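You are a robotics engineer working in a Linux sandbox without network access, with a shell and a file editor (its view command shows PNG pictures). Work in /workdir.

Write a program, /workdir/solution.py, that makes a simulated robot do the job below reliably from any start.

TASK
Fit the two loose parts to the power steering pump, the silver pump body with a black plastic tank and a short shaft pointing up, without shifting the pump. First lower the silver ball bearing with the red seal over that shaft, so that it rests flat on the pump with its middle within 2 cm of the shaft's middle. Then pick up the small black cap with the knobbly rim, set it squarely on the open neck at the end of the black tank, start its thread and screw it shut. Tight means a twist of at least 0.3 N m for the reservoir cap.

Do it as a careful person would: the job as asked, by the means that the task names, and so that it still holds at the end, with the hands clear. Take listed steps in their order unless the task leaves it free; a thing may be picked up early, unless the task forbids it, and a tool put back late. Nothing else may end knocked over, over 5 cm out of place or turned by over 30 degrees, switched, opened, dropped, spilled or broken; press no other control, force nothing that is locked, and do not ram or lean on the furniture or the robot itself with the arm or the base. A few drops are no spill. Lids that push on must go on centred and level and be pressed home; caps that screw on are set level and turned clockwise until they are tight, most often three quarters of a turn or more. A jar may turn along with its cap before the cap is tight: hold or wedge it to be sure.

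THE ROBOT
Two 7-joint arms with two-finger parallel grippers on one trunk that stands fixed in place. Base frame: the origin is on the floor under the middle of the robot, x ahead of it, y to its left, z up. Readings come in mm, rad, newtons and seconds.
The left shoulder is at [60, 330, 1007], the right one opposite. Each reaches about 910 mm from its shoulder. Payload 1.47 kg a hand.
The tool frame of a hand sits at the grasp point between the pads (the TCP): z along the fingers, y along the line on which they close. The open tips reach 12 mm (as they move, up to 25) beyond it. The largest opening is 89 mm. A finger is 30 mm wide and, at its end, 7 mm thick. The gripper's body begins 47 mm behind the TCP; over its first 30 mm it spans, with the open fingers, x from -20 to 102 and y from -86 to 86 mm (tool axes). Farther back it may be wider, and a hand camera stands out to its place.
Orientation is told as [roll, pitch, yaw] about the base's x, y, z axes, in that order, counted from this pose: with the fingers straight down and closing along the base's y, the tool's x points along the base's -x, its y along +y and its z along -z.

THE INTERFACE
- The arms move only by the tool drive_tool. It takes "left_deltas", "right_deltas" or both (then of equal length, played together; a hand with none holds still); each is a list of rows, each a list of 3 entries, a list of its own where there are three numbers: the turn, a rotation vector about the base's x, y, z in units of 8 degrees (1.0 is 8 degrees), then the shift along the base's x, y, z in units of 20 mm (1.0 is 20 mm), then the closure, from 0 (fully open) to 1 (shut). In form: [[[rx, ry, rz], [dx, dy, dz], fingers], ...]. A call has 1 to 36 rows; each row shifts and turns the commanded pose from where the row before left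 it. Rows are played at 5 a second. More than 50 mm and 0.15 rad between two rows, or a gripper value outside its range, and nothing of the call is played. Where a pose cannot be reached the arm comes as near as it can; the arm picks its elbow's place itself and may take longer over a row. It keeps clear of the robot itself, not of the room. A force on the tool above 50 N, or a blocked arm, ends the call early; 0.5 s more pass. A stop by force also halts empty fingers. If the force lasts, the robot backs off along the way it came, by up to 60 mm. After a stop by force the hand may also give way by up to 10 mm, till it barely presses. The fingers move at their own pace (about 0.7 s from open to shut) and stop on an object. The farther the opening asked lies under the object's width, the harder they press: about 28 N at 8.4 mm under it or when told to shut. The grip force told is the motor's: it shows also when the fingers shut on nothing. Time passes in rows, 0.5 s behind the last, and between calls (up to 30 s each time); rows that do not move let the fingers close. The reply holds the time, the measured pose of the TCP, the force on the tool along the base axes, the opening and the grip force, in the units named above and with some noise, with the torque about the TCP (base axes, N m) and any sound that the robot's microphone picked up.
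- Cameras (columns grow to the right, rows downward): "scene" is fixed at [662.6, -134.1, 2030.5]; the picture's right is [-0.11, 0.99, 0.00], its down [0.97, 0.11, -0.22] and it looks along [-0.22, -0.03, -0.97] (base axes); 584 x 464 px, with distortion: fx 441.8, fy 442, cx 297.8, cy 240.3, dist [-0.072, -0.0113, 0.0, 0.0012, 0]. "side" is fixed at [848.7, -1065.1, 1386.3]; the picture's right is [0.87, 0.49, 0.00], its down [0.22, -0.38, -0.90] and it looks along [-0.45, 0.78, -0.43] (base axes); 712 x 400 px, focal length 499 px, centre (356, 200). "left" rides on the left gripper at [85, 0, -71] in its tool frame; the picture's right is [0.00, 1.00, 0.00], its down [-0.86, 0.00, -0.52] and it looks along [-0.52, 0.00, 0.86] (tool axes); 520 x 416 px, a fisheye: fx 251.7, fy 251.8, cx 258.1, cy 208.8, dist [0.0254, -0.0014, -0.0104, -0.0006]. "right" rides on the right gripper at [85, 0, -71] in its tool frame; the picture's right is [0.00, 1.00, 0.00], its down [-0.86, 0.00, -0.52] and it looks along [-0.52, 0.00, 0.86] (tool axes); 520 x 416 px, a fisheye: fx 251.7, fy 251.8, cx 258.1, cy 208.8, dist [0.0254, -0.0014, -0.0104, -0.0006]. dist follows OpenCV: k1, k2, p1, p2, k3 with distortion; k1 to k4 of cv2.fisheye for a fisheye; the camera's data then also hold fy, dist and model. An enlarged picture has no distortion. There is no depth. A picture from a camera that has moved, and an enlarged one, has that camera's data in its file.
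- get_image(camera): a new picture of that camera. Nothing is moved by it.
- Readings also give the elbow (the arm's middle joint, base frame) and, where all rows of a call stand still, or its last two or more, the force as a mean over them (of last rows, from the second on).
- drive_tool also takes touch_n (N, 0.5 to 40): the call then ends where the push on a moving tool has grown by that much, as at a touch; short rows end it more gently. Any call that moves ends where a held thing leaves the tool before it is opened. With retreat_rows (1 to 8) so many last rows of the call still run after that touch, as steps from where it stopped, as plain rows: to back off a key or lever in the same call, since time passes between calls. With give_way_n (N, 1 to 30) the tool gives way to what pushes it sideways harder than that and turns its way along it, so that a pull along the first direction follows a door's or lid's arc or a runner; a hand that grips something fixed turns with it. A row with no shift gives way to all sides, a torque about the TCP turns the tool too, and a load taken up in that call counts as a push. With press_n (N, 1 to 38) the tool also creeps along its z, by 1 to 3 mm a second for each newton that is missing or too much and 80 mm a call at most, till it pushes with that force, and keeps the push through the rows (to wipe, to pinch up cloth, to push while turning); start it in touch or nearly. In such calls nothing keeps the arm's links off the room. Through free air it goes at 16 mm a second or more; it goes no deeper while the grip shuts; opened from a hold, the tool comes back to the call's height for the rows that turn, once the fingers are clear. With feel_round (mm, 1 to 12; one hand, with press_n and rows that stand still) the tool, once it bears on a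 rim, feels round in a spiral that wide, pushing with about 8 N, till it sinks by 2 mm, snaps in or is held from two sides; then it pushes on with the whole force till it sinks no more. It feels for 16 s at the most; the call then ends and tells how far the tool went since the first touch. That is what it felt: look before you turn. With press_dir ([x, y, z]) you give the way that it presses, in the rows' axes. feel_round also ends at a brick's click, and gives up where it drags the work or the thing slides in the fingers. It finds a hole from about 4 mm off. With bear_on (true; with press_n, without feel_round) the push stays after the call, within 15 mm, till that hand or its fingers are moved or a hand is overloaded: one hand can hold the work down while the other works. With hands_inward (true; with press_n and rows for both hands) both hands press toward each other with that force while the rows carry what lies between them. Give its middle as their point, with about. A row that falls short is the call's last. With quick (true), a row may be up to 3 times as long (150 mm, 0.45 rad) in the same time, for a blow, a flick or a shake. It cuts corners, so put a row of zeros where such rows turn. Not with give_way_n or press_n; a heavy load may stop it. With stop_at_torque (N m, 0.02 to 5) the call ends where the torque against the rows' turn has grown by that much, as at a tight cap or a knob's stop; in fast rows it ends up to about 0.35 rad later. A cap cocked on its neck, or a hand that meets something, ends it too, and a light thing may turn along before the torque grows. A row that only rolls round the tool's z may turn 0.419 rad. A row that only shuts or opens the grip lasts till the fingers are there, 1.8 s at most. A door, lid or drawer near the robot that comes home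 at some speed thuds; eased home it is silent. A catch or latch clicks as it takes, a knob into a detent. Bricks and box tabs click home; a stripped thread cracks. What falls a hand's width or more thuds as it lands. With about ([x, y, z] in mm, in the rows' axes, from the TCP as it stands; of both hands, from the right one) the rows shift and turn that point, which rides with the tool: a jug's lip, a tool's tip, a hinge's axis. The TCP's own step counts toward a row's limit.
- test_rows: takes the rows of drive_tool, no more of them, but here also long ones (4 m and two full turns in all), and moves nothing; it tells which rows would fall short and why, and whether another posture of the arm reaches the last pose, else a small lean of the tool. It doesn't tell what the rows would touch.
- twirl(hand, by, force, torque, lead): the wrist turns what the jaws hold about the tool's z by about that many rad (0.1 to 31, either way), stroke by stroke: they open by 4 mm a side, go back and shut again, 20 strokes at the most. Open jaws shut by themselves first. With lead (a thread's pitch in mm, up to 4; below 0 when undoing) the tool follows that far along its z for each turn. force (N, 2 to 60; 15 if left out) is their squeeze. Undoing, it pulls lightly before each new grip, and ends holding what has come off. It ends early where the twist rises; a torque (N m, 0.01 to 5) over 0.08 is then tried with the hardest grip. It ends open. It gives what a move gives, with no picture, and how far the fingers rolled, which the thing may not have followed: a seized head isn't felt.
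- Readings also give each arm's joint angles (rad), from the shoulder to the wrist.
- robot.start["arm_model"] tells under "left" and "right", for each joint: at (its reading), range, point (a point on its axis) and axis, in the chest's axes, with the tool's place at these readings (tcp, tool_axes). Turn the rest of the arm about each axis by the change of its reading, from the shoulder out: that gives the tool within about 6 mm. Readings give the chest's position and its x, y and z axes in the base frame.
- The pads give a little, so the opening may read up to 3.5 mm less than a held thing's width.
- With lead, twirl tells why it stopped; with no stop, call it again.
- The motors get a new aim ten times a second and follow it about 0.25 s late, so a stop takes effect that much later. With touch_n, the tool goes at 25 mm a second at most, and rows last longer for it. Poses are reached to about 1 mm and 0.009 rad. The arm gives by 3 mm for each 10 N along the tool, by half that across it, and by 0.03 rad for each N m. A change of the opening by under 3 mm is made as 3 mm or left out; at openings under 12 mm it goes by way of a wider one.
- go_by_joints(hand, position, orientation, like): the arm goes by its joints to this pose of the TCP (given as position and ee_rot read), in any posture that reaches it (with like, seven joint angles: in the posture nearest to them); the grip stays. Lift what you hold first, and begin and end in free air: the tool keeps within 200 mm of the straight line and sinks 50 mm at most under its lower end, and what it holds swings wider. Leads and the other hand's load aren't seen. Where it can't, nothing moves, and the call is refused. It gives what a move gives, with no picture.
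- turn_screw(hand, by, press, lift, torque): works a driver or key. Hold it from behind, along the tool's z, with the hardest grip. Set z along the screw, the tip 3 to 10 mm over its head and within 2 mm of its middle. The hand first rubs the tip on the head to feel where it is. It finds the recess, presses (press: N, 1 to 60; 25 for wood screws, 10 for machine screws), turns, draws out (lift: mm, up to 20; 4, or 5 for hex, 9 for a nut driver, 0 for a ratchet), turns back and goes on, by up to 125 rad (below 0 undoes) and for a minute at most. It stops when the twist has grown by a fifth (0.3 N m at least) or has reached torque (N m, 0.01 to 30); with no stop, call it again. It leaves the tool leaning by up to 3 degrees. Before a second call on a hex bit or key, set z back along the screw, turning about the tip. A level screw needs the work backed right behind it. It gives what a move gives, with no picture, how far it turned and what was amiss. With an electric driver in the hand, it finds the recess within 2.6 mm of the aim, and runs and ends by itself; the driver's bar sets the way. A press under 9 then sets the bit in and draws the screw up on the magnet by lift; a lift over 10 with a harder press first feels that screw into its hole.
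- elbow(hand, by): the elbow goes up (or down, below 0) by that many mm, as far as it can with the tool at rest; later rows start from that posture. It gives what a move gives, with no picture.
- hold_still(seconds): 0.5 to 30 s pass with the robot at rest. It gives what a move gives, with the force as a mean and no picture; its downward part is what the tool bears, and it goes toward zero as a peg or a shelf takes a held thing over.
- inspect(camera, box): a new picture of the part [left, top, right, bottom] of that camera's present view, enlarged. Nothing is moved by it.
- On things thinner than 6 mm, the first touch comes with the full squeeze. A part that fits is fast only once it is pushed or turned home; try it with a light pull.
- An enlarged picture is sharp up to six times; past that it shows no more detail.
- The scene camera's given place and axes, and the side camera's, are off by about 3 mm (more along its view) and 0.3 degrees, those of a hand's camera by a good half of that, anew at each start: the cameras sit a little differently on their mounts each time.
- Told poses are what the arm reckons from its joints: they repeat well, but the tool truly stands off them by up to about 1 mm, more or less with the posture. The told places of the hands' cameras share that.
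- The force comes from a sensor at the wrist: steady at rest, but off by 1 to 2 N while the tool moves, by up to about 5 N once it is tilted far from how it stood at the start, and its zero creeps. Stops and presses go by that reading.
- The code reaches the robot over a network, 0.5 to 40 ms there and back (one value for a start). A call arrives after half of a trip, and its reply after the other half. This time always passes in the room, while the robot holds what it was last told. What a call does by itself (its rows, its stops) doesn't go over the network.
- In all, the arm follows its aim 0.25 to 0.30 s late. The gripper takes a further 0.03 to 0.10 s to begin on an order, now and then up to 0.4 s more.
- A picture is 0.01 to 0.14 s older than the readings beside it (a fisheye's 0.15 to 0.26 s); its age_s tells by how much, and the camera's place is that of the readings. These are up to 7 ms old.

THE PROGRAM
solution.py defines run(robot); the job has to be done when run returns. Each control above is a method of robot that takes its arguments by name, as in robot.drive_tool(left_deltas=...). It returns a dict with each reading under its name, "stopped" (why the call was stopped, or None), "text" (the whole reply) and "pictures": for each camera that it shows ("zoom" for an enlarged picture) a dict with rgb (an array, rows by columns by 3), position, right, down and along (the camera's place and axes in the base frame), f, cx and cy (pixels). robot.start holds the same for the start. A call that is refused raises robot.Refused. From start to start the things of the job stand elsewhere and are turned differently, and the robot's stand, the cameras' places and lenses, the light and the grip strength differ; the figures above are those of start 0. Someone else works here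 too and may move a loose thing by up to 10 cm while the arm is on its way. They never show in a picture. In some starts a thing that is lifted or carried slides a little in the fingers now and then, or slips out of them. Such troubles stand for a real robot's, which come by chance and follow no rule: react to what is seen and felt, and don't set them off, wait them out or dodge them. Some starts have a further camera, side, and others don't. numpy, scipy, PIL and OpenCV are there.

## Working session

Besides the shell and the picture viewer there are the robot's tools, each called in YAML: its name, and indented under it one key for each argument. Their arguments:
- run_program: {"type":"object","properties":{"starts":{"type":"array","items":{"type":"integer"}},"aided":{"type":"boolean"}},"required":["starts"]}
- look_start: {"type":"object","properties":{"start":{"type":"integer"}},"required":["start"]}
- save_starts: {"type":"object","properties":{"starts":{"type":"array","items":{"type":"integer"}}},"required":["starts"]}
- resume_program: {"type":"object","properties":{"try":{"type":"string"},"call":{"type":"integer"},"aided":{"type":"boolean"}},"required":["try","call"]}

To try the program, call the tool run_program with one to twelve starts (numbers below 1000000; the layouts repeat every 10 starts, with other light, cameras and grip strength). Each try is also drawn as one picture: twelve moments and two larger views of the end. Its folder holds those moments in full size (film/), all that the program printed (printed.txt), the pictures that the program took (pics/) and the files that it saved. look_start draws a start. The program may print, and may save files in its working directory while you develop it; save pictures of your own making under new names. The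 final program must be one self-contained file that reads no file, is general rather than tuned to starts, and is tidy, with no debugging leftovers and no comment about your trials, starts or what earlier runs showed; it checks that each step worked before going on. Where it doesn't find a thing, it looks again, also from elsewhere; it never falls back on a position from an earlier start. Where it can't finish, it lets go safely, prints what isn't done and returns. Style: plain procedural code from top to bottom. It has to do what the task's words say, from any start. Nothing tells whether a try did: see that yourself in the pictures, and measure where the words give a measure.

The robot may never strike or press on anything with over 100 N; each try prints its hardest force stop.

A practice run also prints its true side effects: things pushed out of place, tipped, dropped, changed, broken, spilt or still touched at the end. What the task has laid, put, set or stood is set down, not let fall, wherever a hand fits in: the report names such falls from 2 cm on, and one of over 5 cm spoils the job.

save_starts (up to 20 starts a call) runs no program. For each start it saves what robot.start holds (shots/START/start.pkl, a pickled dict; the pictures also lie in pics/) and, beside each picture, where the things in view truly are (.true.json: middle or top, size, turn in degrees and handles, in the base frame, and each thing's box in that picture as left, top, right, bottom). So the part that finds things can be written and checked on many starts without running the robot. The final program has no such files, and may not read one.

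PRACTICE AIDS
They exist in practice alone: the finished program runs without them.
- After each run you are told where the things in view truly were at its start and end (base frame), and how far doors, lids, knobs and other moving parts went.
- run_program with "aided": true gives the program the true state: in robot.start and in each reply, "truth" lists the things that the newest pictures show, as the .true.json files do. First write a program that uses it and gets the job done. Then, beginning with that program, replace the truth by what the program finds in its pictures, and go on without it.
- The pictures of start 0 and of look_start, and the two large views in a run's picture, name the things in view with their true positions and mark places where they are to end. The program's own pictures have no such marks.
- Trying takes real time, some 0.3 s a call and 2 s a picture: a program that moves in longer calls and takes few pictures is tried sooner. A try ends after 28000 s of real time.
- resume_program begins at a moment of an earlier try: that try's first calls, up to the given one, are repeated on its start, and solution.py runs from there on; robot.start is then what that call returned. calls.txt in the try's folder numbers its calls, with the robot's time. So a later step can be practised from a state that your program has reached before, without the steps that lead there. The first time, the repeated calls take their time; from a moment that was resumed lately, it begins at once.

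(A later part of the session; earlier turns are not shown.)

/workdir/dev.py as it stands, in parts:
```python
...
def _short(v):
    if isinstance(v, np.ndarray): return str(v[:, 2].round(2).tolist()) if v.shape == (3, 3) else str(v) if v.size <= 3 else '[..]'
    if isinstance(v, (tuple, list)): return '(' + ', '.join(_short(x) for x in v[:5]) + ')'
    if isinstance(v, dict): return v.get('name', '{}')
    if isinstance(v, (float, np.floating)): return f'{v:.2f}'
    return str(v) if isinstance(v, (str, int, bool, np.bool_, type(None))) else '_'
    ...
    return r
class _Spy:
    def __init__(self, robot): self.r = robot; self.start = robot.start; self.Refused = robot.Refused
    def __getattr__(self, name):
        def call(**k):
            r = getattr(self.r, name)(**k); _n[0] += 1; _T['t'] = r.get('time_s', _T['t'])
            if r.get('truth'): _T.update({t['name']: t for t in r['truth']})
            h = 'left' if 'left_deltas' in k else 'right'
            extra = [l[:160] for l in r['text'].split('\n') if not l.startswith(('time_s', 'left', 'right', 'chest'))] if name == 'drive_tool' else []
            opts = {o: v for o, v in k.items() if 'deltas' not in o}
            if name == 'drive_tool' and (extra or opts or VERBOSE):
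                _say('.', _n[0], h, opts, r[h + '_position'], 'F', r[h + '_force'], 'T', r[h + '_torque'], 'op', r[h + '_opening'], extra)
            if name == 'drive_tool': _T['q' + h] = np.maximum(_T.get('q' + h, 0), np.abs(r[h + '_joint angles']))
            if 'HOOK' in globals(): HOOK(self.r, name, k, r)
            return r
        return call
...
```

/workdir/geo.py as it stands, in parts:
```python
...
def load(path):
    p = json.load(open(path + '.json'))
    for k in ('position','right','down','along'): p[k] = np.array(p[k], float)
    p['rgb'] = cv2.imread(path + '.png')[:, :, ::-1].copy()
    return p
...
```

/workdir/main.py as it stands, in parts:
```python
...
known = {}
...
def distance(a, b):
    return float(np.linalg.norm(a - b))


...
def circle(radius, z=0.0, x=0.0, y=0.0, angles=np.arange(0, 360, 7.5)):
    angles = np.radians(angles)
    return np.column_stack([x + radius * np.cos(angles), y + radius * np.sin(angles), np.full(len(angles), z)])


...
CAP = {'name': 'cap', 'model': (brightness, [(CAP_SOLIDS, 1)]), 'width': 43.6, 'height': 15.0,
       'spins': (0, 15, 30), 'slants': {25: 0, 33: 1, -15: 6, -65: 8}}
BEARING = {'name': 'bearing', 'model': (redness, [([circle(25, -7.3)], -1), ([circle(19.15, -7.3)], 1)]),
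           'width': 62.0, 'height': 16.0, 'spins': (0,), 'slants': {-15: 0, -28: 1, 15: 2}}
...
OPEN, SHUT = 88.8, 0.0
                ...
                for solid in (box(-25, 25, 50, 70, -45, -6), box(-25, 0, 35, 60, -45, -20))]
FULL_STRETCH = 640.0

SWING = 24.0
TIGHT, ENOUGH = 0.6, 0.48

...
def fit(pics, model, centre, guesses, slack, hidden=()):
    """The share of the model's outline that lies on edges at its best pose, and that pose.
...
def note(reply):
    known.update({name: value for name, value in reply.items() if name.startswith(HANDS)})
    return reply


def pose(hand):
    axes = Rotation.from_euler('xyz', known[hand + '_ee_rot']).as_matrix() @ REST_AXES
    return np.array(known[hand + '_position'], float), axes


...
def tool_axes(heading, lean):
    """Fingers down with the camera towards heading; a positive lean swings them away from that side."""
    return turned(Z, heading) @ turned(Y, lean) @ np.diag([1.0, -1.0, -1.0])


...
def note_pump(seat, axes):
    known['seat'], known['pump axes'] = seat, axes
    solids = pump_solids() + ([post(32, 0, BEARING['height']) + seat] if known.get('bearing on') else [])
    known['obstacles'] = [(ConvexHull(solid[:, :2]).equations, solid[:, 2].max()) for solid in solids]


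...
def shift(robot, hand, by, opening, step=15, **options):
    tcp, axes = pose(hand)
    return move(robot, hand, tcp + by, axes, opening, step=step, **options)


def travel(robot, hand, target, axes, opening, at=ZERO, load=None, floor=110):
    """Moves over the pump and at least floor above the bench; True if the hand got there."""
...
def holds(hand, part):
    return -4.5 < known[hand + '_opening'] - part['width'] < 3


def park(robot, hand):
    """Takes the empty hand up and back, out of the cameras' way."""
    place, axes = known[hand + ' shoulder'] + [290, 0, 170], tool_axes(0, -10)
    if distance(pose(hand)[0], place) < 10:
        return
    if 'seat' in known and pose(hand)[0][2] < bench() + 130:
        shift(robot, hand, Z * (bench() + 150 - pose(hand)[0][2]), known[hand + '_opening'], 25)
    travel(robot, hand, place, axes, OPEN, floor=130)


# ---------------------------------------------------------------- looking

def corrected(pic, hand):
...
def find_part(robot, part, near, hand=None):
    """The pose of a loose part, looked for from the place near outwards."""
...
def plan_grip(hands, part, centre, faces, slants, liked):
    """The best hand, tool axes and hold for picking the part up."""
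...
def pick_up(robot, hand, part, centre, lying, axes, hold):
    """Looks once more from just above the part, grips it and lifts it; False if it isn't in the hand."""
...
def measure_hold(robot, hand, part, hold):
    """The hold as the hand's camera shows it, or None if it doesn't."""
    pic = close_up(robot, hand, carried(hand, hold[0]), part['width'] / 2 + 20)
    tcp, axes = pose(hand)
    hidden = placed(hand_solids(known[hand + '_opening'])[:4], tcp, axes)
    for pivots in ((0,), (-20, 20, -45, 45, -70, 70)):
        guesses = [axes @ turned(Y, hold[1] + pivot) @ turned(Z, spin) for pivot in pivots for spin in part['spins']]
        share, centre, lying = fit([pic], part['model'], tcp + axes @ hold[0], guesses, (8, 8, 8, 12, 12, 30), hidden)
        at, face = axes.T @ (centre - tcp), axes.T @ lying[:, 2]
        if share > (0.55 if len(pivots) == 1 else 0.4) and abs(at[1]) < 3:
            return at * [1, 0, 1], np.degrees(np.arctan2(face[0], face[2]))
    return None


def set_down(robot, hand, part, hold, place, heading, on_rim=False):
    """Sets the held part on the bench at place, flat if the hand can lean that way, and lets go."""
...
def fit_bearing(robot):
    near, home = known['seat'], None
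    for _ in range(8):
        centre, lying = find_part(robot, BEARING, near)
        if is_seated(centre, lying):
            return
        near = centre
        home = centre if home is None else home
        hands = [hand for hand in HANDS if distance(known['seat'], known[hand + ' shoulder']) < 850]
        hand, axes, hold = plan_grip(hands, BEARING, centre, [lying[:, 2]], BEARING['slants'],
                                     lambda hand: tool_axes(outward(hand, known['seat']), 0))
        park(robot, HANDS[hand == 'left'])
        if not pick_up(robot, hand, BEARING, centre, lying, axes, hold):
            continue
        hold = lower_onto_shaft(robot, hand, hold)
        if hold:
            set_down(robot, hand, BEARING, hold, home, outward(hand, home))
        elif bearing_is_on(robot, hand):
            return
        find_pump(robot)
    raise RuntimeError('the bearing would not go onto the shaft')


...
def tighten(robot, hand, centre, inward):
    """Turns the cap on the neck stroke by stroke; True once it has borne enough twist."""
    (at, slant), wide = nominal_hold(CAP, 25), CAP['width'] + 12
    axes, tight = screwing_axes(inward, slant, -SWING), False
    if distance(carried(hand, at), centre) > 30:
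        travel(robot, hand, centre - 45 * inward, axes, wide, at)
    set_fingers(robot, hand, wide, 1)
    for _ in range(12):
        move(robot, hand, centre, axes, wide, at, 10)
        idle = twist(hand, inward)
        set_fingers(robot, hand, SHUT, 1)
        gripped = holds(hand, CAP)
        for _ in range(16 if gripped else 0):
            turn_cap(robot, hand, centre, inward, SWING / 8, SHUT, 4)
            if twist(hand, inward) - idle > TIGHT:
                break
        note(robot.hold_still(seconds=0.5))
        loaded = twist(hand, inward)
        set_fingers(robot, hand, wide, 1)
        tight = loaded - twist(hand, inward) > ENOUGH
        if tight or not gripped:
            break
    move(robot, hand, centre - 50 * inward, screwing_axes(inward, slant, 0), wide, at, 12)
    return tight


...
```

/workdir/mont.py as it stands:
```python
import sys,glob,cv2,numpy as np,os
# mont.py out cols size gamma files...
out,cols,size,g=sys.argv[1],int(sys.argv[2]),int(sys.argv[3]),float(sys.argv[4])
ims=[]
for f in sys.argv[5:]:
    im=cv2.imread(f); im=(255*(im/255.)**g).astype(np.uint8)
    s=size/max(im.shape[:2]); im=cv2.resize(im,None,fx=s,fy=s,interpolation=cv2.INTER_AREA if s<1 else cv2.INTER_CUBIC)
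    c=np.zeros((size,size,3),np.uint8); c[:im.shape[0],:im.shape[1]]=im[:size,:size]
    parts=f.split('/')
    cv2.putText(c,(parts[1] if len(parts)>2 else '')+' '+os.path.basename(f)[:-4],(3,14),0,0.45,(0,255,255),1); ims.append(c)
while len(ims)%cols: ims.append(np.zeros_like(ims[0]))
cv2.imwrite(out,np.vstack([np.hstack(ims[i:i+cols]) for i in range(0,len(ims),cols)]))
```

run_program:
  starts: [3]
  aided: true

```text
start 3: the program ran to its end; ended at 257 s after 172 calls; force stops 0; side effects: none; picture: runs/030_start3/film.png
truly, at the start (base frame, mm): sealed ball bearing middle [586.0, -156.0, 868.0], turned -81.0 degrees; power steering pump middle [696.0, 44.0, 900.0], turned 0.0 degrees; pump shaft middle [674.0, -23.0, 953.0], turned to 0.0 degrees (shut 0.0, open 360.0); reservoir cap middle [620.0, 320.0, 867.0], turned -90.0 degrees
truly, at the end (base frame, mm): sealed ball bearing middle [674.0, -22.0, 948.0], turned -76.0 degrees; power steering pump middle [696.0, 44.0, 900.0], turned 0.0 degrees; reservoir cap middle [651.0, 158.0, 904.0], turned 180.0 degrees
truly, parts that move: pump shaft turns from 0 (shut) to 360 (open) degrees: 0 at the start, 0 to 0 on the way, -0 at the end
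Done: the bearing rests on the pump round the shaft, and the cap is tight.
```

```bash
cd /workdir && cut -c1-200 runs/030_start3/log.txt | grep -v "^ *\. "
```

```text
 0s #0 find_pump
   parked left [0.23, -0.71, -0.127, 2.075, -0.105, 1.6, 0.119] [-86.0, 371.2, 1263.0]
   parked right [0.07, -0.702, -0.038, 2.079, -0.033, 1.59, 0.037] [-88.1, -342.0, 1265.1]
   fit01 0.47 [674.1 -24.9 943.2] moved [ 3.1 -2.3  1.9] [0.0, 0.0, 1.0] 0.1s
   parked right [0.065, -0.698, -0.033, 2.075, -0.026, 1.593, 0.03] [-88.0, -341.1, 1265.0]
   23s #7 calibrate left
     fit02 0.91 [674.9 327.7 999.5] moved [ 1.1  0.8 -3.3] [-0.0, -0.42, -0.91] 0.1s
   parked left [0.311, -0.719, -0.162, 2.075, -0.141, 1.602, 0.157] [-84.0, 385.0, 1261.9]
   31s #11 calibrate right
     fit03 0.89 [ 674.  -268.6 1007.6] moved [ 0.7 -2.2  4.5] [0.01, 0.42, -0.91] 0.1s
   fit04 0.86 [674.5 -22.7 939.1] moved [ 0.3  2.2 -4.1] [-0.0, 0.0, 1.0] 0.1s
 40s #17 find_part bearing [674.5 -22.7 939.1]
   parked right [0.686, -0.784, -0.349, 2.066, -0.311, 1.656, 0.356] [-62.0, -452.8, 1248.9]
    spot_bearing -> ([ 582.  -156.   867.1])
   45s #19 examine right bearing [ 582.  -156.   867.1]
     fit05 0.92 [ 586.4 -156.2  867.4] moved [ 4.4 -0.2  0.3] [-0.0, -0.0, -1.0] 0.1s
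    examine -> ([ 586.4 -156.2  867.4], [-0.0, -0.0, -1.0])
  find_part -> ([ 586.4 -156.2  867.4], [-0.0, -0.0, -1.0])
  plan_grip -> (right, [0.24, 0.09, -0.97], ([-3.2  0.  16.8], -15))
 49s #22 pick_up right bearing [ 586.4 -156.2  867.4] [-0.0, -0.0, -1.0] [0.24, 0.09, -0.97] ([-3.2  0.  16.8], -15)
   fit06 0.01 [ 597.3 -148.3  867.4] moved [10.9  7.9 -0.1] [-0.0, -0.0, -1.0] 0.1s
  pick_up -> False
 53s #25 find_part bearing [ 586.4 -156.2  867.4]
   parked right [0.744, -0.801, -0.368, 2.061, -0.346, 1.674, 0.394] [-57.1, -463.1, 1245.9]
    spot_bearing -> ([609.  -96.  867.1])
   58s #28 examine right bearing [609.  -96.  867.1]
     fit07 0.92 [612.9 -96.4 867.6] moved [ 3.9 -0.4  0.5] [-0.0, -0.0, -1.0] 0.1s
    examine -> ([612.9 -96.4 867.6], [-0.0, -0.0, -1.0])
  find_part -> ([612.9 -96.4 867.6], [-0.0, -0.0, -1.0])
  plan_grip -> (right, [0.42, 0.21, -0.88], ([-6.7  0.  17.4], -28))
 63s #31 pick_up right bearing [612.9 -96.4 867.6] [-0.0, -0.0, -1.0] [0.42, 0.21, -0.88] ([-6.7  0.  17.4], -28)
   fit08 0.68 [612.9 -96.  867.4] moved [ 0.1  0.4 -0.2] [-0.0, -0.0, -1.0] 0.1s
  pick_up -> True
 72s #38 lower_onto_shaft right ([-6.7  0.  17.4], -28)
     fit09 0.64 [613.1 -96.  888.8] moved [ 0.5  0.1 -0.6] [-0.04, -0.02, -1.0] 0.1s
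    measure_hold -> ([-6.5  0.  18.2], -30.60)
 74s #41 bearing_is_on right
   fit10 0.03 [685.9 -20.7 957.9] moved [11.5  2.  10.8] [-0.06, 0.05, -1.0] 0.1s
  bearing_is_on -> False
 77s #44 find_pump
   parked right [0.813, -0.819, -0.4, 2.058, -0.377, 1.689, 0.433] [-49.2, -474.9, 1243.2]
   fit11 0.45 [674.6 -23.2 939.4] moved [ 3.4 -0.6 -2.1] [0.0, 0.0, 1.0] 0.1s
   fit12 0.86 [674.1 -22.5 938.9] moved [-0.4  0.7 -0.4] [-0.0, 0.0, 1.0] 0.1s
 89s #52 find_part bearing [612.9 -96.4 867.6]
   parked right [0.827, -0.831, -0.4, 2.063, -0.387, 1.691, 0.442] [-49.0, -479.1, 1240.1]
    spot_bearing -> ([606.  -96.  866.9])
   93s #54 examine right bearing [606.  -96.  866.9]
     fit13 0.91 [611.7 -96.  867.2] moved [ 5.7 -0.   0.3] [-0.0, 0.0, -1.0] 0.1s
    examine -> ([611.7 -96.  867.2], [-0.0, 0.0, -1.0])
  find_part -> ([611.7 -96.  867.2], [-0.0, 0.0, -1.0])
  plan_grip -> (right, [0.42, 0.2, -0.88], ([-6.7  0.  17.4], -28))
 98s #57 pick_up right bearing [611.7 -96.  867.2] [-0.0, 0.0, -1.0] [0.42, 0.2, -0.88] ([-6.7  0.  17.4], -28)
   fit14 0.70 [611.7 -95.9 867.5] moved [0.  0.1 0.3] [-0.0, -0.0, -1.0] 0.1s
  pick_up -> False
 108s #65 find_part bearing [611.7 -96.  867.2]
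   parked right [0.862, -0.834, -0.415, 2.056, -0.401, 1.703, 0.461] [-44.0, -484.2, 1239.0]
    spot_bearing -> ([609.  -99.  866.9])
   113s #68 examine right bearing [609.  -99.  866.9]
     fit15 0.92 [613.3 -99.4 867.4] moved [ 4.3 -0.4  0.4] [-0.0, 0.0, -1.0] 0.1s
    examine -> ([613.3 -99.4 867.4], [-0.0, 0.0, -1.0])
  find_part -> ([613.3 -99.4 867.4], [-0.0, 0.0, -1.0])
  plan_grip -> (right, [0.42, 0.2, -0.88], ([-6.7  0.  17.4], -28))
 118s #71 pick_up right bearing [613.3 -99.4 867.4] [-0.0, 0.0, -1.0] [0.42, 0.2, -0.88] ([-6.7  0.  17.4], -28)
   fit16 0.70 [613.2 -98.6 867.1] moved [-0.1  0.8 -0.2] [-0.0, -0.0, -1.0] 0.1s
  pick_up -> False
 129s #79 find_part bearing [613.3 -99.4 867.4]
   parked right [0.873, -0.827, -0.419, 2.051, -0.401, 1.705, 0.469] [-41.1, -483.9, 1240.9]
    spot_bearing -> ([606.  -99.  866.9])
   135s #82 examine right bearing [606.  -99.  866.9]
     fit17 0.87 [612.2 -98.3 867.6] moved [6.2 0.7 0.7] [0.0, -0.0, -1.0] 0.1s
    examine -> ([612.2 -98.3 867.6], [0.0, -0.0, -1.0])
  find_part -> ([612.2 -98.3 867.6], [0.0, -0.0, -1.0])
  plan_grip -> (right, [0.44, 0.16, -0.88], ([-6.7  0.  17.4], -28))
 140s #85 pick_up right bearing [612.2 -98.3 867.6] [0.0, -0.0, -1.0] [0.44, 0.16, -0.88] ([-6.7  0.  17.4], -28)
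   fit18 0.70 [612.3 -98.2 867.6] moved [ 0.1  0.1 -0. ] [-0.0, -0.0, -1.0] 0.1s
  pick_up -> True
 149s #92 lower_onto_shaft right ([-6.7  0.  17.4], -28)
     fit19 0.62 [612.  -97.2 889.2] moved [ 0.1 -0.1 -0.1] [-0.04, -0.01, -1.0] 0.1s
    measure_hold -> ([-6.7  0.  17.5], -30.59)
     fit20 0.59 [674.5 -22.9 986. ] moved [0.5 0.1 0.3] [-0.01, -0.01, -1.0] 0.1s
    measure_hold -> ([-6.1  0.  17.6], -31.36)
 160s #101 bearing_is_on right
   fit21 0.73 [674.3 -21.9 947.7] moved [0.1 0.6 0.8] [0.04, 0.01, -1.0] 0.1s
  bearing_is_on -> True
 163s #104 find_part cap [650.3 210.1 902.9] left
   parked right [0.899, -0.852, -0.428, 2.058, -0.421, 1.71, 0.483] [-41.1, -491.0, 1235.9]
    spot_cap -> ([617.  319.2 866.9])
   166s #106 examine left cap [617.  319.2 866.9]
     fit22 0.92 [619.9 319.5 867.9] moved [3.  0.3 0.9] [-0.0, 0.0, -1.0] 0.1s
    examine -> ([619.9 319.5 867.9], [-0.0, 0.0, -1.0])
  find_part -> ([619.9 319.5 867.9], [-0.0, 0.0, -1.0])
  plan_grip -> (left, [-0.13, 0.4, -0.91], ([ 6.1  0.  21. ], 25))
 170s #109 steady_pump right
  steady_pump -> True
 181s #112 measure_neck left
   fit23 0.80 [650.2 149.7 904.1] moved [ 0.  -0.5  1.2] [-0.0, -1.0, 0.0] 0.2s
  measure_neck -> ([650.2 149.7 904.1], [-0. -1.  0.])
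 188s #118 pick_up left cap [619.9 319.5 867.9] [-0.0, 0.0, -1.0] [-0.13, 0.4, -0.91] ([ 6.1  0.  21. ], 25)
   fit24 0.59 [620.  318.9 867.3] moved [ 0.1 -0.6 -0.5] [0.0, -0.0, -1.0] 0.1s
  pick_up -> True
 198s #125 start_thread left ([ 6.1  0.  21. ], 25) [650.2 149.7 904.1] [-0. -1.  0.]
     fit25 0.76 [650.1 201.1 903.3] moved [-0.6 -1.1 -1.2] [0.0, -1.0, 0.01] 0.1s
    measure_hold -> ([ 5.3  0.  22.6], 25.61)
  start_thread -> (started, ([ 5.3  0.  22.6], 25.61))
 213s #135 tighten left [650.9 158.3 903.5] [-0. -1.  0.]
  tighten -> True
 twists [-0.08, -0.04, -0.04, -0.02, -0.0, -0.01, 0.02, 0.01, -0.02, -0.02, -0.03, -0.01, 0.04, 0.09, 0.13, 0.15, 0.18, 0.12, -0.04, -0.08, 0.25, 0.29, 0.28, 0.31, 0.61, 0.6, -0.05]
 243s #166 cap_is_on left [650.9 158.3 903.5] [-0. -1.  0.]
   fit26 0.78 [651.1 158.3 904.2] moved [ 0.2 -0.   0.7] [-0.01, -1.0, -0.04] 0.2s
  cap_is_on -> True
 parked left [-0.175, -0.703, 0.094, 2.077, 0.079, 1.59, -0.093] [-87.0, 299.0, 1264.0]
 parked right [0.899, -0.85, -0.422, 2.059, -0.419, 1.712, 0.489] [-41.0, -491.1, 1236.2]
 lens [ 2.1  1.1 -2.6] [ 0.1 -0.7  5. ] qmax [0.4 0.8 0.6 2.3 1.3 1.6 2.7] [1.3 0.9 0.9 2.3 0.7 1.7 1.8]
```

View /workdir/runs/030_start3/film.png

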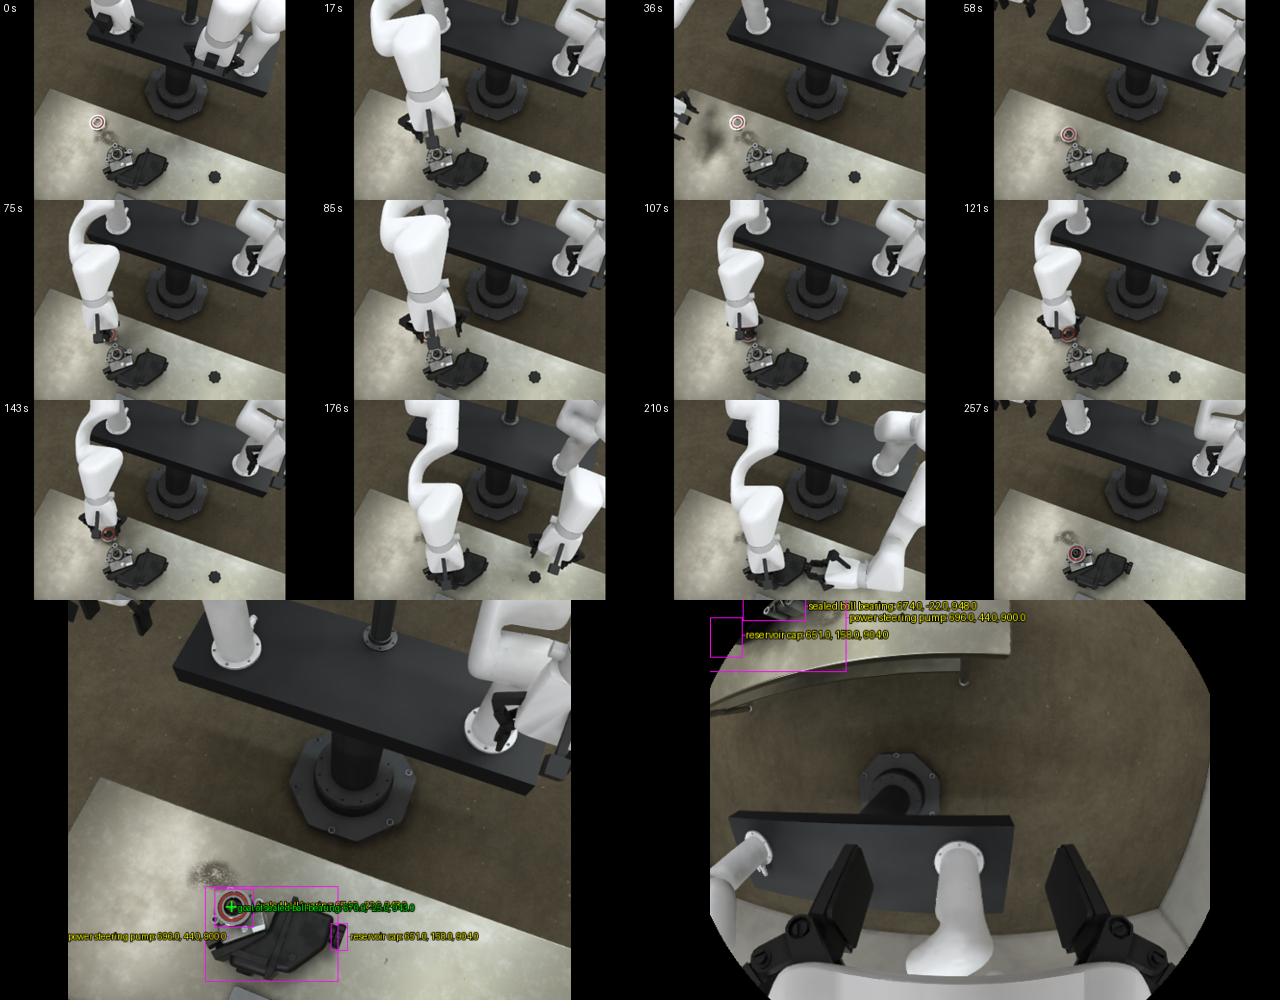

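```bash
cd /workdir && cut -c1-330 runs/030_start3/log.txt | grep "^ *\. " | head -30
```

```text
   . 36 right {'touch_n': 5} [610.2, -97.2, 886.0] F [0.1, -0.4, 0.0] T [0.06, -0.01, 0.01] op 76.8 []
   . 41 right {} [628.6, -75.4, 973.1] F [0.1, -0.2, -0.2] T [0.04, -0.02, 0.0] op 0.0 ['stopped in row 5 (right hand): the held thing left the tool; the commanded pose is now the measured one']
   . 62 right {'touch_n': 5} [609.5, -95.9, 886.4] F [0.6, -0.3, 0.0] T [0.06, 0.07, 0.01] op 76.8 []
   . 64 right {} [609.3, -96.3, 908.7] F [0.4, -0.2, -0.2] T [0.05, 0.04, 0.01] op 26.9 ['stopped in row 3 (right hand): the held thing left the tool; the commanded pose is now the measured one']
   . 76 right {'touch_n': 5} [611.0, -98.6, 885.9] F [0.2, -0.3, -0.1] T [0.06, 0.0, 0.0] op 77.5 []
   . 78 right {} [610.5, -99.3, 907.4] F [0.1, -0.5, -0.6] T [0.11, -0.02, 0.01] op 6.7 ['stopped in row 3 (right hand): the held thing left the tool; the commanded pose is now the measured one']
   . 90 right {'touch_n': 5} [609.1, -97.7, 885.5] F [0.1, -0.2, -0.2] T [0.05, -0.01, 0.0] op 76.8 []
   . 99 right {'touch_n': 4} [670.2, -22.8, 965.7] F [0.2, -0.1, -1.6] T [0.06, -0.03, 0.0] op 61.9 ["stopped in row 11 (right hand): the force on the tool changed by as much as was asked; the commanded pose now lies on the row's line, as far along as the tool g"]
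   . 111 right {'touch_n': 3} [715.4, 49.8, 962.9] F [-0.2, -0.3, 0.6] T [0.05, -0.03, -0.01] op 0.0 ["stopped in row 10 (right hand): the force on the tool changed by as much as was asked; the commanded pose now lies on the row's line, as far along as the tool g"]
   . 112 right {'press_n': 20, 'press_dir': [0, 0, -1], 'bear_on': True} [715.4, 49.7, 962.8] F [-8.2, -4.1, 19.8] T [-0.07, 0.22, -0.02] op 0.0 []
   . 123 left {'touch_n': 5} [621.6, 315.2, 889.7] F [0.0, 0.7, -0.1] T [-0.09, 0.03, 0.04] op 58.8 []
   . 131 left {'touch_n': 6} [652.7, 181.2, 908.2] F [-2.1, 4.2, 0.5] T [-0.01, -0.03, 0.06] op 43.7 []
   . 132 left {'stop_at_torque': 0.3} [648.8, 180.9, 908.1] F [1.0, 4.1, -1.1] T [0.0, 0.0, -0.12] op 43.7 []
```

```bash
cd /workdir && cat main.py dev.py > solution.py && cat >> solution.py <<'EOF'

def _run(robot):
    known.clear(); note(robot.start)
    known['left shoulder'] = np.array([60., 330, 1007]); known['right shoulder'] = np.array([60., -330, 1007])
    note_pump(np.array([673.5, -72.8, 939.5]), np.eye(3)); known['right lens error'] = np.array([2.4, 0.4, 1.3])
    centre = np.array([595., -276, 868]); lying = tool_axes(0, 0)
    for slant in (-28, -28, -28, -28, -15, 15):
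        hand, axes, hold = plan_grip(['right'], BEARING, centre, [-Z], {slant: 0}, lambda hand: tool_axes(20, 0))
        ok = pick_up(robot, hand, BEARING, centre, lying, axes, hold)
        h1 = measure_hold(robot, hand, BEARING, hold) if ok else None
        shift(robot, hand, 90 * Z, SHUT, 20); shift(robot, hand, -90 * Z, SHUT, 20)
        h2 = measure_hold(robot, hand, BEARING, hold) if holds(hand, BEARING) else None
        print(slant, ok, _short(hold), _short(h1), _short(h2), known['right_opening'], known['right_grip_force'])
        if holds(hand, BEARING): set_down(robot, hand, BEARING, h2 or hold, centre, 20)
EOF
```

```text
(no output)
```

resume_program:
  try: "028_start1"
  call: 19

```text
start 1: the program crashed; ended at 49 s after 2 calls; force stops 0; side effects: none; picture: runs/031_start1/film.png
truly, at the start (base frame, mm): sealed ball bearing middle [595.0, -276.0, 868.0], turned -139.0 degrees; power steering pump middle [696.0, -6.0, 900.0], turned 0.0 degrees; reservoir cap middle [620.0, 270.0, 867.0], turned -90.0 degrees
truly, at the end (base frame, mm): sealed ball bearing middle [595.0, -276.0, 868.0], turned -139.0 degrees; power steering pump middle [696.0, -6.0, 900.0], turned 0.0 degrees; pump shaft middle [674.0, -73.0, 953.0], turned to 0.0 degrees (shut 0.0, open 360.0); intake tube middle [1016.0, -282.0, 911.0], turned -90.0 degrees; bare steel backing plate middle [835.0, 50.0, 865.0], turned -90.0 degrees; reservoir cap middle [620.0, 270.0, 867.0], turned -90.0 degrees
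truly, parts that move: pump shaft turns from 0 (shut) to 360 (open) degrees: 0 at the start, 0 to 0 on the way, 0 at the end
Traceback (most recent call last):
  File "solution.py", line 1047, in run
    _run(_Spy(robot)); _say('lens', known.get('left lens error'), known.get('right lens error'), 'qmax', _T.get('qleft'), _T.get('qright'))
    ~~~~^^^^^^^^^^^^^
  File "solution.py", line 1056, in _run
    ok = pick_up(robot, hand, BEARING, centre, lying, axes, hold)
  File "solution.py", line 998, in g
    try: r = f(*a, **k)
             ~^^^^^^^^^
  File "solution.py", line 664, in pick_up
    pic = close_up(robot, hand, centre, part['width'] / 2 + 28)
  File "solution.py", line 479, in close_up
    camera = dict(robot.start['pictures'][hand], position=carried(hand, LENS))
                  ~~~~~~~~~~~~~~~~~~~~~~~^^^^^^
KeyError: 'right'
```

```bash
cd /workdir && python - <<'EOF'
import pickle
p = pickle.load(open('shots/1/start.pkl','rb'))
cam = {h: {k: (v if k != 'rgb' else None) for k, v in p['pictures'][h].items()} for h in ('left','right')}
print(cam)
d = open('dev.py').read()
d = d.replace("self.start = robot.start;", "self.start = robot.start if 'left' in (robot.start.get('pictures') or {}) and 'scene' in robot.start['pictures'] else _resumed(robot.start);")
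d = d.replace("class _Spy:", """def _resumed(start):
    cam = dict(f=251.7, fy=251.8, cx=258.1, cy=208.8, dist=[0.0254, -0.0014, -0.0104, -0.0006], model='fisheye', rgb=np.zeros((416, 520, 3), np.uint8))
    return dict(start, pictures={'left': cam, 'right': cam})
def _setup(robot, seat, left=(0, 0, 0), right=(0, 0, 0), on=False):
    known.clear(); note(robot.start); note(robot.hold_still(seconds=0.5))
    known['left shoulder'] = np.array([60., 330, 1007]); known['right shoulder'] = np.array([60., -330, 1007]); known['bearing on'] = on
    note_pump(np.array(seat, float), np.eye(3)); known['left lens error'] = np.array(left, float); known['right lens error'] = np.array(right, float)
class _Spy:""")
open('dev.py','w').write(d)
EOF
cat > e1.py <<'EOF'

def _run(robot):
    _setup(robot, [673.5, -72.8, 939.5], right=[2.4, 0.4, 1.3])
    centre = np.array([595., -276, 868]); lying = tool_axes(0, 0)
    for slant in (-28, -28, -28, -28, -15, 15):
        hand, axes, hold = plan_grip(['right'], BEARING, centre, [-Z], {slant: 0}, lambda hand: tool_axes(20, 0))
        ok = pick_up(robot, hand, BEARING, centre, lying, axes, hold)
        h1 = measure_hold(robot, hand, BEARING, hold) if ok else None
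        shift(robot, hand, 90 * Z, SHUT, 20); shift(robot, hand, -90 * Z, SHUT, 20)
        h2 = measure_hold(robot, hand, BEARING, hold) if holds(hand, BEARING) else None
        print(slant, ok, _short(hold), _short(h1), _short(h2), known['right_opening'], known['right_grip_force'])
        if holds(hand, BEARING): set_down(robot, hand, BEARING, h2 or hold, centre, 20)
EOF
cat main.py dev.py e1.py > solution.py
```

```text
{'left': {'position': array([ 274. ,  156.5, 1257.1]), 'right': array([1.0e-04, 1.0e+00, 1.2e-03]), 'down': array([ 8.574e-01, -6.000e-04,  5.148e-01]), 'along': array([ 0.5148,  0.001 , -0.8574]), 'f': 251.7, 'cx': 258.1, 'cy': 208.8, 'fy': 251.8, 'dist': array([ 0.0254, -0.0014, -0.0104, -0.0006]), 'model': 'fisheye', 'age_s': 0.245, 'rgb': None}, 'right': {'position': array([ 254.2, -617. , 1193.1]), 'right': array([-8.e-04,  1.e+00, -1.e-04]), 'down': array([8.583e-01, 7.000e-04, 5.130e-01]), 'along': array([ 5.130e-01,  3.000e-04, -8.583e-01]), 'f': 251.7, 'cx': 258.1, 'cy': 208.8, 'fy': 251.8, 'dist': array([ 0.0254, -0.0014, -0.0104, -0.0006]), 'model': 'fisheye', 'age_s': 0.182, 'rgb': None}}
```

resume_program:
  try: "028_start1"
  call: 19

```text
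start 1: the program ran to its end; ended at 162 s after 94 calls; force stops 0; side effects: none; picture: runs/032_start1/film.png
truly, at the start (base frame, mm): sealed ball bearing middle [595.0, -276.0, 868.0], turned -139.0 degrees; power steering pump middle [696.0, -6.0, 900.0], turned 0.0 degrees; reservoir cap middle [620.0, 270.0, 867.0], turned -90.0 degrees
truly, at the end (base frame, mm): sealed ball bearing middle [596.0, -276.0, 868.0], turned -124.0 degrees; power steering pump middle [696.0, -6.0, 900.0], turned 0.0 degrees; pump shaft middle [674.0, -73.0, 953.0], turned to 0.0 degrees (shut 0.0, open 360.0); intake tube middle [1016.0, -282.0, 911.0], turned -90.0 degrees; bare steel backing plate middle [835.0, 50.0, 865.0], turned -90.0 degrees; reservoir cap middle [620.0, 270.0, 867.0], turned -90.0 degrees
truly, parts that move: pump shaft turns from 0 (shut) to 360 (open) degrees: 0 at the start, 0 to 0 on the way, 0 at the end
-28 True ([-6.7  0.  17.4], -28) ([-6.9  0.  17.4], -30.90) ([-7.   0.  17.3], -30.81) 61.9 28.1
-28 True ([-6.7  0.  17.4], -28) ([-6.5  0.  17.1], -30.31) ([-6.3  0.  17.3], -30.45) 61.9 26.7
-28 True ([-6.7  0.  17.4], -28) ([-7.4  0.  17.7], -30.65) ([-7.7  0.  17.3], -30.56) 61.7 27.7
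-28 True ([-6.7  0.  17.4], -28) ([-7.6  0.  17.9], -30.49) None 0.0 22.7
-15 False ([-3.2  0.  16.8], -15) None None 0.0 20.7
15 True ([ 3.2  0.  16.8], 15) None None 61.7 27.6
```

```bash
cd /workdir && cut -c1-250 runs/032_start1/log.txt | tail -42; ls runs/032_start1
```

```text
   fit06 0.58 [ 595.4 -278.7  889. ] moved [ 0.5 -0.7  0.3] [-0.05, -0.0, -1.0] 0.1s
  measure_hold -> ([-6.3  0.  17.3], -30.45)
 84s #32 set_down right bearing ([-6.3  0.  17.3], -30.45) [ 595. -276.  868.] 20
   . 34 right {'touch_n': 2.5} [591.8, -277.1, 885.6] F [-1.4, 0.9, -2.5] T [-0.09, -0.24, -0.1] op 61.9 ["stopped in row 10 (right hand): the force on the tool changed by as much as was asked; the commanded pose now lies on the row's line, as far al
  plan_grip -> (right, [0.45, 0.12, -0.88], ([-6.7  0.  17.4], -28))
 92s #37 pick_up right bearing [ 595. -276.  868.] [0.0, 0.0, -1.0] [0.45, 0.12, -0.88] ([-6.7  0.  17.4], -28)
   fit07 0.67 [ 594.9 -276.7  866.9] moved [-0.1 -0.7 -1.1] [-0.0, -0.0, -1.0] 0.2s
   . 42 right {'touch_n': 5} [593.2, -277.8, 885.2] F [-1.1, 0.8, -0.4] T [-0.09, -0.19, -0.07] op 77.5 []
  pick_up -> True
   fit08 0.57 [ 594.9 -278.1  888.3] moved [-0.3 -0.9 -0.6] [-0.05, -0.01, -1.0] 0.1s
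  measure_hold -> ([-7.4  0.  17.7], -30.65)
   fit09 0.57 [ 594.9 -277.8  888.5] moved [-0.7 -0.9 -0.4] [-0.05, -0.01, -1.0] 0.1s
  measure_hold -> ([-7.7  0.  17.3], -30.56)
 105s #50 set_down right bearing ([-7.7  0.  17.3], -30.56) [ 595. -276.  868.] 20
   . 52 right {'touch_n': 2.5} [593.2, -277.0, 886.1] F [-1.5, 0.7, -2.7] T [-0.08, -0.26, -0.1] op 61.7 ["stopped in row 10 (right hand): the force on the tool changed by as much as was asked; the commanded pose now lies on the row's line, as far al
  plan_grip -> (right, [0.45, 0.12, -0.88], ([-6.7  0.  17.4], -28))
 113s #55 pick_up right bearing [ 595. -276.  868.] [0.0, 0.0, -1.0] [0.45, 0.12, -0.88] ([-6.7  0.  17.4], -28)
   fit10 0.69 [ 595.7 -276.7  867.1] moved [ 0.7 -0.7 -0.9] [-0.0, -0.0, -1.0] 0.4s
   . 60 right {'touch_n': 5} [594.1, -277.1, 886.0] F [-1.1, 0.5, -0.5] T [-0.05, -0.19, -0.05] op 77.3 []
  pick_up -> True
   fit11 0.58 [ 595.3 -276.7  889. ] moved [-0.4 -0.6 -0.9] [-0.05, 0.0, -1.0] 0.3s
  measure_hold -> ([-7.6  0.  17.9], -30.49)
 . 65 right {} [594.5, -276.8, 998.5] F [-1.2, 0.8, -0.3] T [-0.09, -0.2, -0.08] op 8.9 ['heard: thud', 'stopped in row 5 (right hand): the held thing left the tool; the commanded pose is now the measured one']
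 . 66 right {} [593.8, -276.3, 993.2] F [-0.9, 1.0, 0.2] T [-0.12, -0.12, -0.08] op 0.0 ['stopped in row 1 (right hand): the held thing left the tool; the commanded pose is now the measured one']
  plan_grip -> (right, [0.25, 0.07, -0.97], ([-3.2  0.  16.8], -15))
 126s #66 pick_up right bearing [ 595. -276.  868.] [0.0, 0.0, -1.0] [0.25, 0.07, -0.97] ([-3.2  0.  16.8], -15)
   fit12 0.65 [ 596.2 -276.   868.5] moved [ 1.2 -0.   0.5] [-0.0, -0.0, -1.0] 0.4s
   . 71 right {'touch_n': 5} [595.5, -276.5, 885.4] F [-0.8, 0.5, -0.3] T [-0.07, -0.13, -0.02] op 77.3 []
   . 73 right {} [595.5, -276.7, 908.1] F [-0.6, 0.6, -0.1] T [-0.08, -0.1, -0.03] op 28.8 ['stopped in row 3 (right hand): the held thing left the tool; the commanded pose is now the measured one']
  pick_up -> False
  plan_grip -> (right, [-0.25, -0.07, -0.97], ([ 3.2  0.  16.8], 15))
 139s #76 pick_up right bearing [ 595. -276.  868.] [0.0, 0.0, -1.0] [-0.25, -0.07, -0.97] ([ 3.2  0.  16.8], 15)
   fit13 0.51 [ 596.1 -278.1  868.4] moved [ 1.1 -2.1  0.4] [-0.0, -0.0, -1.0] 0.1s
   . 81 right {'touch_n': 5} [596.8, -277.8, 885.9] F [0.4, -0.2, 0.5] T [0.04, 0.04, -0.01] op 77.3 []
  pick_up -> True
   fit14 0.48 [ 595.6 -278.5  889.7] moved [ 0.1 -0.5 -1. ] [-0.01, -0.0, -1.0] 0.1s
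   fit15 0.32 [ 603.3 -276.4  890.8] moved [7.8 1.6 0. ] [0.86, 0.23, -0.46] 0.3s
   fit16 0.48 [ 595.5 -278.6  889.9] moved [-0.2 -0.4 -1.2] [-0.01, 0.0, -1.0] 0.1s
   fit17 0.32 [ 603.2 -276.5  890.9] moved [ 7.5  1.7 -0.1] [0.86, 0.23, -0.46] 0.3s
 154s #89 set_down right bearing ([ 3.2  0.  16.8], 15) [ 595. -276.  868.] 20
   . 91 right {'touch_n': 2.5} [596.2, -275.8, 885.9] F [0.4, -0.3, -1.7] T [0.04, 0.05, -0.01] op 61.7 ["stopped in row 9 (right hand): the force on the tool changed by as much as was asked; the commanded pose now lies on the row's line, as far alon
 lens [0. 0. 0.] [2.4 0.4 1.3] qmax None [2.2 0.7 2.1 2.4 1.  1.7 1.1]
calls.txt
film
film.png
fit01.jpg
fit02.jpg
fit03.jpg
fit04.jpg
fit05.jpg
fit06.jpg
fit07.jpg
fit08.jpg
fit09.jpg
fit10.jpg
fit11.jpg
fit12.jpg
fit13.jpg
fit14.jpg
fit15.jpg
fit16.jpg
fit17.jpg
log.txt
pics
printed.txt
solution.py
```

```bash
cd /workdir && python mont.py v/m1.png 4 320 1 runs/028_start1/fit07.jpg runs/028_start1/fit09.jpg runs/032_start1/fit11.jpg runs/032_start1/fit14.jpg runs/030_start3/fit18.jpg runs/030_start3/fit21.jpg runs/030_start3/fit25.jpg runs/030_start3/fit26.jpg
```

```text
(no output)
```

View /workdir/v/m1.png

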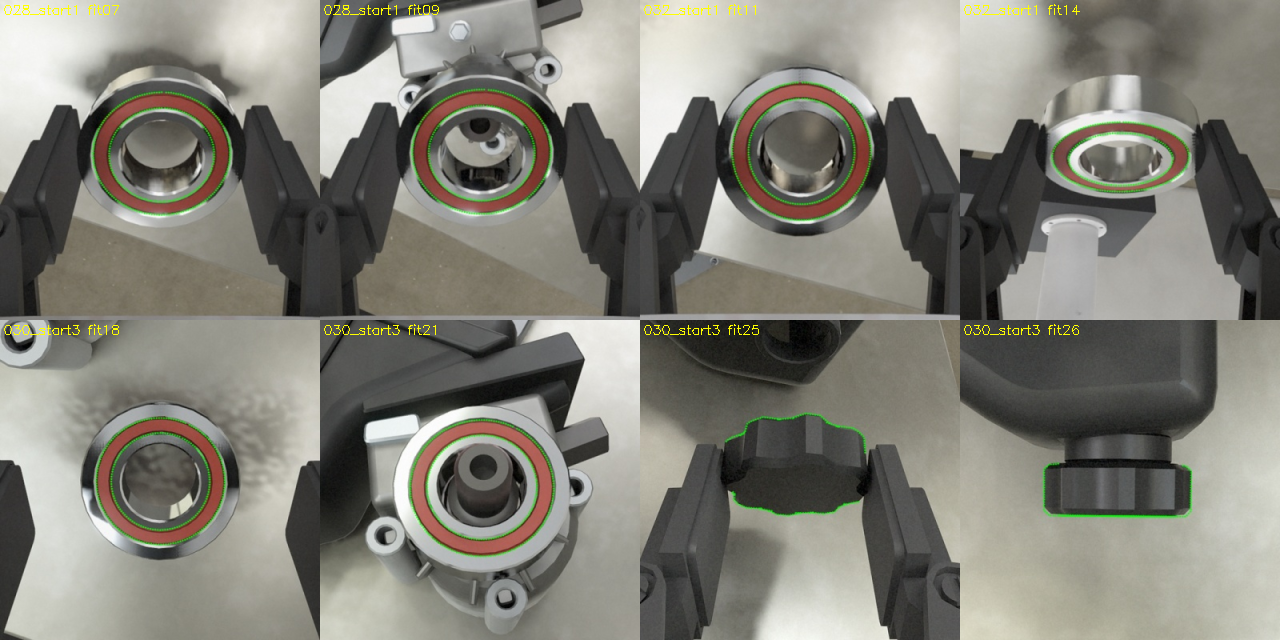

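```bash
cd /workdir && ls runs/030_start3/pics | head -40 | tr '\n' ' '; cat > t10.py <<'EOF'
import json, glob, re, sys
from main import *
from PIL import Image
np.set_printoptions(suppress=True, precision=1)
def load(f):
    d = json.load(open(f[:-4] + '.json')); d = {k: np.array(v) if isinstance(v, list) else v for k, v in d.items()}
    d['rgb'] = np.array(Image.open(f).convert('RGB')); return d
if __name__ == '__main__':
  for run, items in (('030_start3', [(4, (586, -156, 868)), (6, (613, -96, 868)), (7, (613,-96,868)), (8, (613, -96, 889)), (19, (674, -23, 986)), (20, (674, -22, 948))]), ('028_start1', [(4, (595, -276, 868)), (5, (595, -276, 868)), (6, (595, -276, 889.5)), (8, (674,-72.5,948))])):
    zs = sorted(glob.glob(f'runs/{run}/pics/*zoom*.png'))
    for i, c in items:
        pic = load(zs[i]); out = []
        for ro, ri in ((25, 19.15), (25, 18.75), (25, 18.4), (25, 18.0), (25.3, 18.6)):
            m = (redness, [([circle(ro, -7.3)], -1), ([circle(ri, -7.3)], 1)])
            s, cc, a = fit([pic], m, np.array(c, float), [tool_axes(0, 0)], (8, 8, 8, 5, 5, 1))
            out.append(f'{s:.2f} z{cc[2]:.1f}')
        print(run, i, round(distance(np.array(c), pic['position'])), out)
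EOF
timeout 200 python t10.py
```

```text
000_left.json 000_left.png 000_right.json 000_right.png 000_scene.json 000_scene.png 000_side.json 000_side.png 005_scene.json 005_scene.png 009_zoom.json 009_zoom.png 014_zoom.json 014_zoom.png 020_zoom.json 020_zoom.png 023_zoom.json 023_zoom.png 026_scene.json 026_scene.png 029_zoom.json 029_zoom.png 033_zoom.json 033_zoom.png 037_scene.json 037_scene.png 041_zoom.json 041_zoom.png 044_zoom.json 044_zoom.png 051_zoom.json 051_zoom.png 056_zoom.json 056_zoom.png 059_scene.json 059_scene.png 063_zoom.json 063_zoom.png 066_zoom.json 066_zoom.png 030_start3 4 239 ['0.92 z871.9', '0.63 z872.7', '0.55 z872.2', '0.54 z871.4', '0.55 z869.4']
030_start3 6 240 ['0.92 z872.1', '0.63 z872.8', '0.55 z872.4', '0.54 z871.4', '0.55 z869.6']
030_start3 7 166 ['0.74 z870.9', '0.60 z871.6', '0.54 z871.7', '0.53 z871.3', '0.54 z869.9']
030_start3 8 127 ['0.64 z893.2', '0.41 z894.2', '0.33 z894.8', '0.33 z894.1', '0.33 z893.5']
030_start3 19 127 ['0.59 z990.2', '0.39 z991.3', '0.32 z992.0', '0.32 z991.3', '0.32 z990.7']
030_start3 20 188 ['0.73 z951.2', '0.49 z951.1', '0.45 z950.6', '0.46 z950.5', '0.46 z948.7']
028_start1 4 239 ['0.77 z868.2', '0.57 z868.3', '0.53 z867.8', '0.54 z867.5', '0.53 z865.0']
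028_start1 5 160 ['0.67 z867.8', '0.50 z868.0', '0.43 z867.2', '0.44 z867.0', '0.43 z865.5']
028_start1 6 125 ['0.52 z890.2', '0.40 z891.4', '0.32 z891.4', '0.34 z889.9', '0.31 z890.2']
028_start1 8 189 ['0.71 z946.2', '0.47 z946.0', '0.44 z945.5', '0.45 z945.4', '0.44 z943.5']
```

```bash
cd /workdir && sed -i 's/((25, 19.15), (25, 18.75), (25, 18.4), (25, 18.0), (25.3, 18.6))/((25, 19.15), (25, 19.3), (25, 19.45), (25, 19.6), (25, 19.8))/' t10.py && timeout 200 python t10.py
```

```text
030_start3 4 239 ['0.92 z871.9', '0.94 z871.4', '0.86 z870.9', '0.73 z870.5', '0.59 z870.3']
030_start3 6 240 ['0.92 z872.1', '0.94 z871.5', '0.86 z871.0', '0.73 z870.6', '0.59 z870.3']
030_start3 7 166 ['0.74 z870.9', '0.73 z870.7', '0.68 z870.7', '0.66 z870.8', '0.66 z871.2']
030_start3 8 127 ['0.64 z893.2', '0.66 z893.0', '0.61 z892.8', '0.54 z892.9', '0.49 z893.1']
030_start3 19 127 ['0.59 z990.2', '0.64 z989.9', '0.60 z989.8', '0.54 z989.7', '0.48 z989.9']
030_start3 20 188 ['0.73 z951.2', '0.77 z950.8', '0.73 z950.5', '0.65 z950.2', '0.53 z949.7']
028_start1 4 239 ['0.77 z868.2', '0.86 z867.8', '0.89 z867.2', '0.85 z866.7', '0.73 z866.1']
028_start1 5 160 ['0.67 z867.8', '0.71 z867.3', '0.73 z866.9', '0.72 z866.6', '0.63 z866.1']
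028_start1 6 125 ['0.52 z890.2', '0.55 z889.7', '0.59 z889.4', '0.60 z889.0', '0.58 z888.6']
028_start1 8 189 ['0.71 z946.2', '0.77 z945.9', '0.74 z945.5', '0.66 z945.2', '0.56 z944.7']
```

```bash
cd /workdir && python - <<'EOF'
s = open('main.py').read()
s = s.replace('circle(19.15, -7.3)', 'circle(19.35, -7.3)')
s = s.replace("for pivots in ((0,), (-20, 20, -45, 45, -70, 70)):", "for pivots in ((0,), (0, -20, 20, -45, 45, -70, 70)):")
s = s.replace("""    travel(robot, hand, place, axes, OPEN, floor=130)
""", """    travel(robot, hand, place, axes, OPEN, floor=130)
    if np.abs(known[hand + '_joint angles'] - PARKED_POSTURE).max() > 0.7 and distance(pose(hand)[0], place) < 10:
        note(robot.go_by_joints(hand=hand, position=known[hand + '_position'], orientation=known[hand + '_ee_rot'],
                                like=PARKED_POSTURE.tolist()))
""")
s = s.replace("FULL_STRETCH = 640.0\n", "FULL_STRETCH = 640.0\nPARKED_POSTURE = np.array([0, -0.7, 0, 2.07, 0, 1.6, 0])\n")
s = s.replace("""    near, home = known['seat'], None
    for _ in range(8):""", """    near, home = known['seat'], None
    for _ in range(ATTEMPTS):""")
s = s.replace("""    for _ in range(12):
        centre, lying = find_part(robot, CAP""", """    for _ in range(ATTEMPTS):
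        centre, lying = find_part(robot, CAP""")
s = s.replace("SWING = 24.0\n", "ATTEMPTS = 20\nSWING = 24.0\n")
open('main.py', 'w').write(s)
EOF
cat main.py dev.py > solution.py
cat > summ.py <<'EOF'
import sys, re, glob
for n in sys.argv[1:]:
    for d in sorted(glob.glob(f'runs/{n}_*')):
        L = open(d + '/log.txt').read().split('\n'); ev = []
        for i, l in enumerate(L):
            s = l.strip()
            m = re.match(r'(\d+)s #(\d+) (\w+)', s)
            if m and m[3] in ('pick_up', 'set_down', 'find_pump'): ev.append({'pick_up': 'P', 'set_down': 'SD', 'find_pump': 'FP'}[m[3]] + (s.split()[4][0] + s.split()[-1].strip(')') if m[3] == 'pick_up' else '') + '#' + m[2])
            if 'left the tool' in s: ev.append('SLIP')
            if 'heard' in s: ev.append(re.search(r"heard: ([^']*)", s)[1])
            if 'fell short' in s or 'could not' in s or 'blocked' in s: ev.append('SHORT')
            if s.startswith(('pick_up -> False', 'bearing_is_on -> False', 'cap_is_on -> False', 'tighten -> False', 'steady_pump -> False')): ev.append('!' + s.split()[0])
            if s.startswith('start_thread ->'): ev.append(s.split('(')[1].strip(', '))
            if s.startswith('twists'): t = eval(s[7:]); ev.append(f'tw{len(t)}:{t[-2] - t[-1]:.2f}')
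        sh = [float(l.split()[1]) for l in L if l.strip().startswith('fit')]
        print(d[5:], ' '.join(ev), '| low', sorted(sh)[:3], open(d + '/printed.txt').read()[:4])
EOF
```

```text
(no output)
```

run_program:
  starts: [40]

```text
start 40: the program ran to its end; ended at 175 s after 110 calls; force stops 0; side effects: none; picture: runs/033_start40/film.png
truly, at the start (base frame, mm): sealed ball bearing middle [754.0, -443.0, 868.0], turned -167.0 degrees; power steering pump middle [696.0, -56.0, 900.0], turned 0.0 degrees; reservoir cap middle [620.0, 220.0, 867.0], turned -90.0 degrees; pump shaft middle [674.0, -122.0, 953.0], turned to 0.0 degrees (shut 0.0, open 360.0)
truly, at the end (base frame, mm): sealed ball bearing middle [674.0, -122.0, 948.0], turned -169.0 degrees; power steering pump middle [696.0, -56.0, 900.0], turned 0.0 degrees; pump shaft middle [674.0, -122.0, 953.0], turned to 0.0 degrees (shut 0.0, open 360.0)
truly, parts that move: pump shaft turns from 0 (shut) to 360 (open) degrees: 0 at the start, 0 to 0 on the way, 0 at the end
Done: the bearing rests on the pump round the shaft, and the cap is tight.
```

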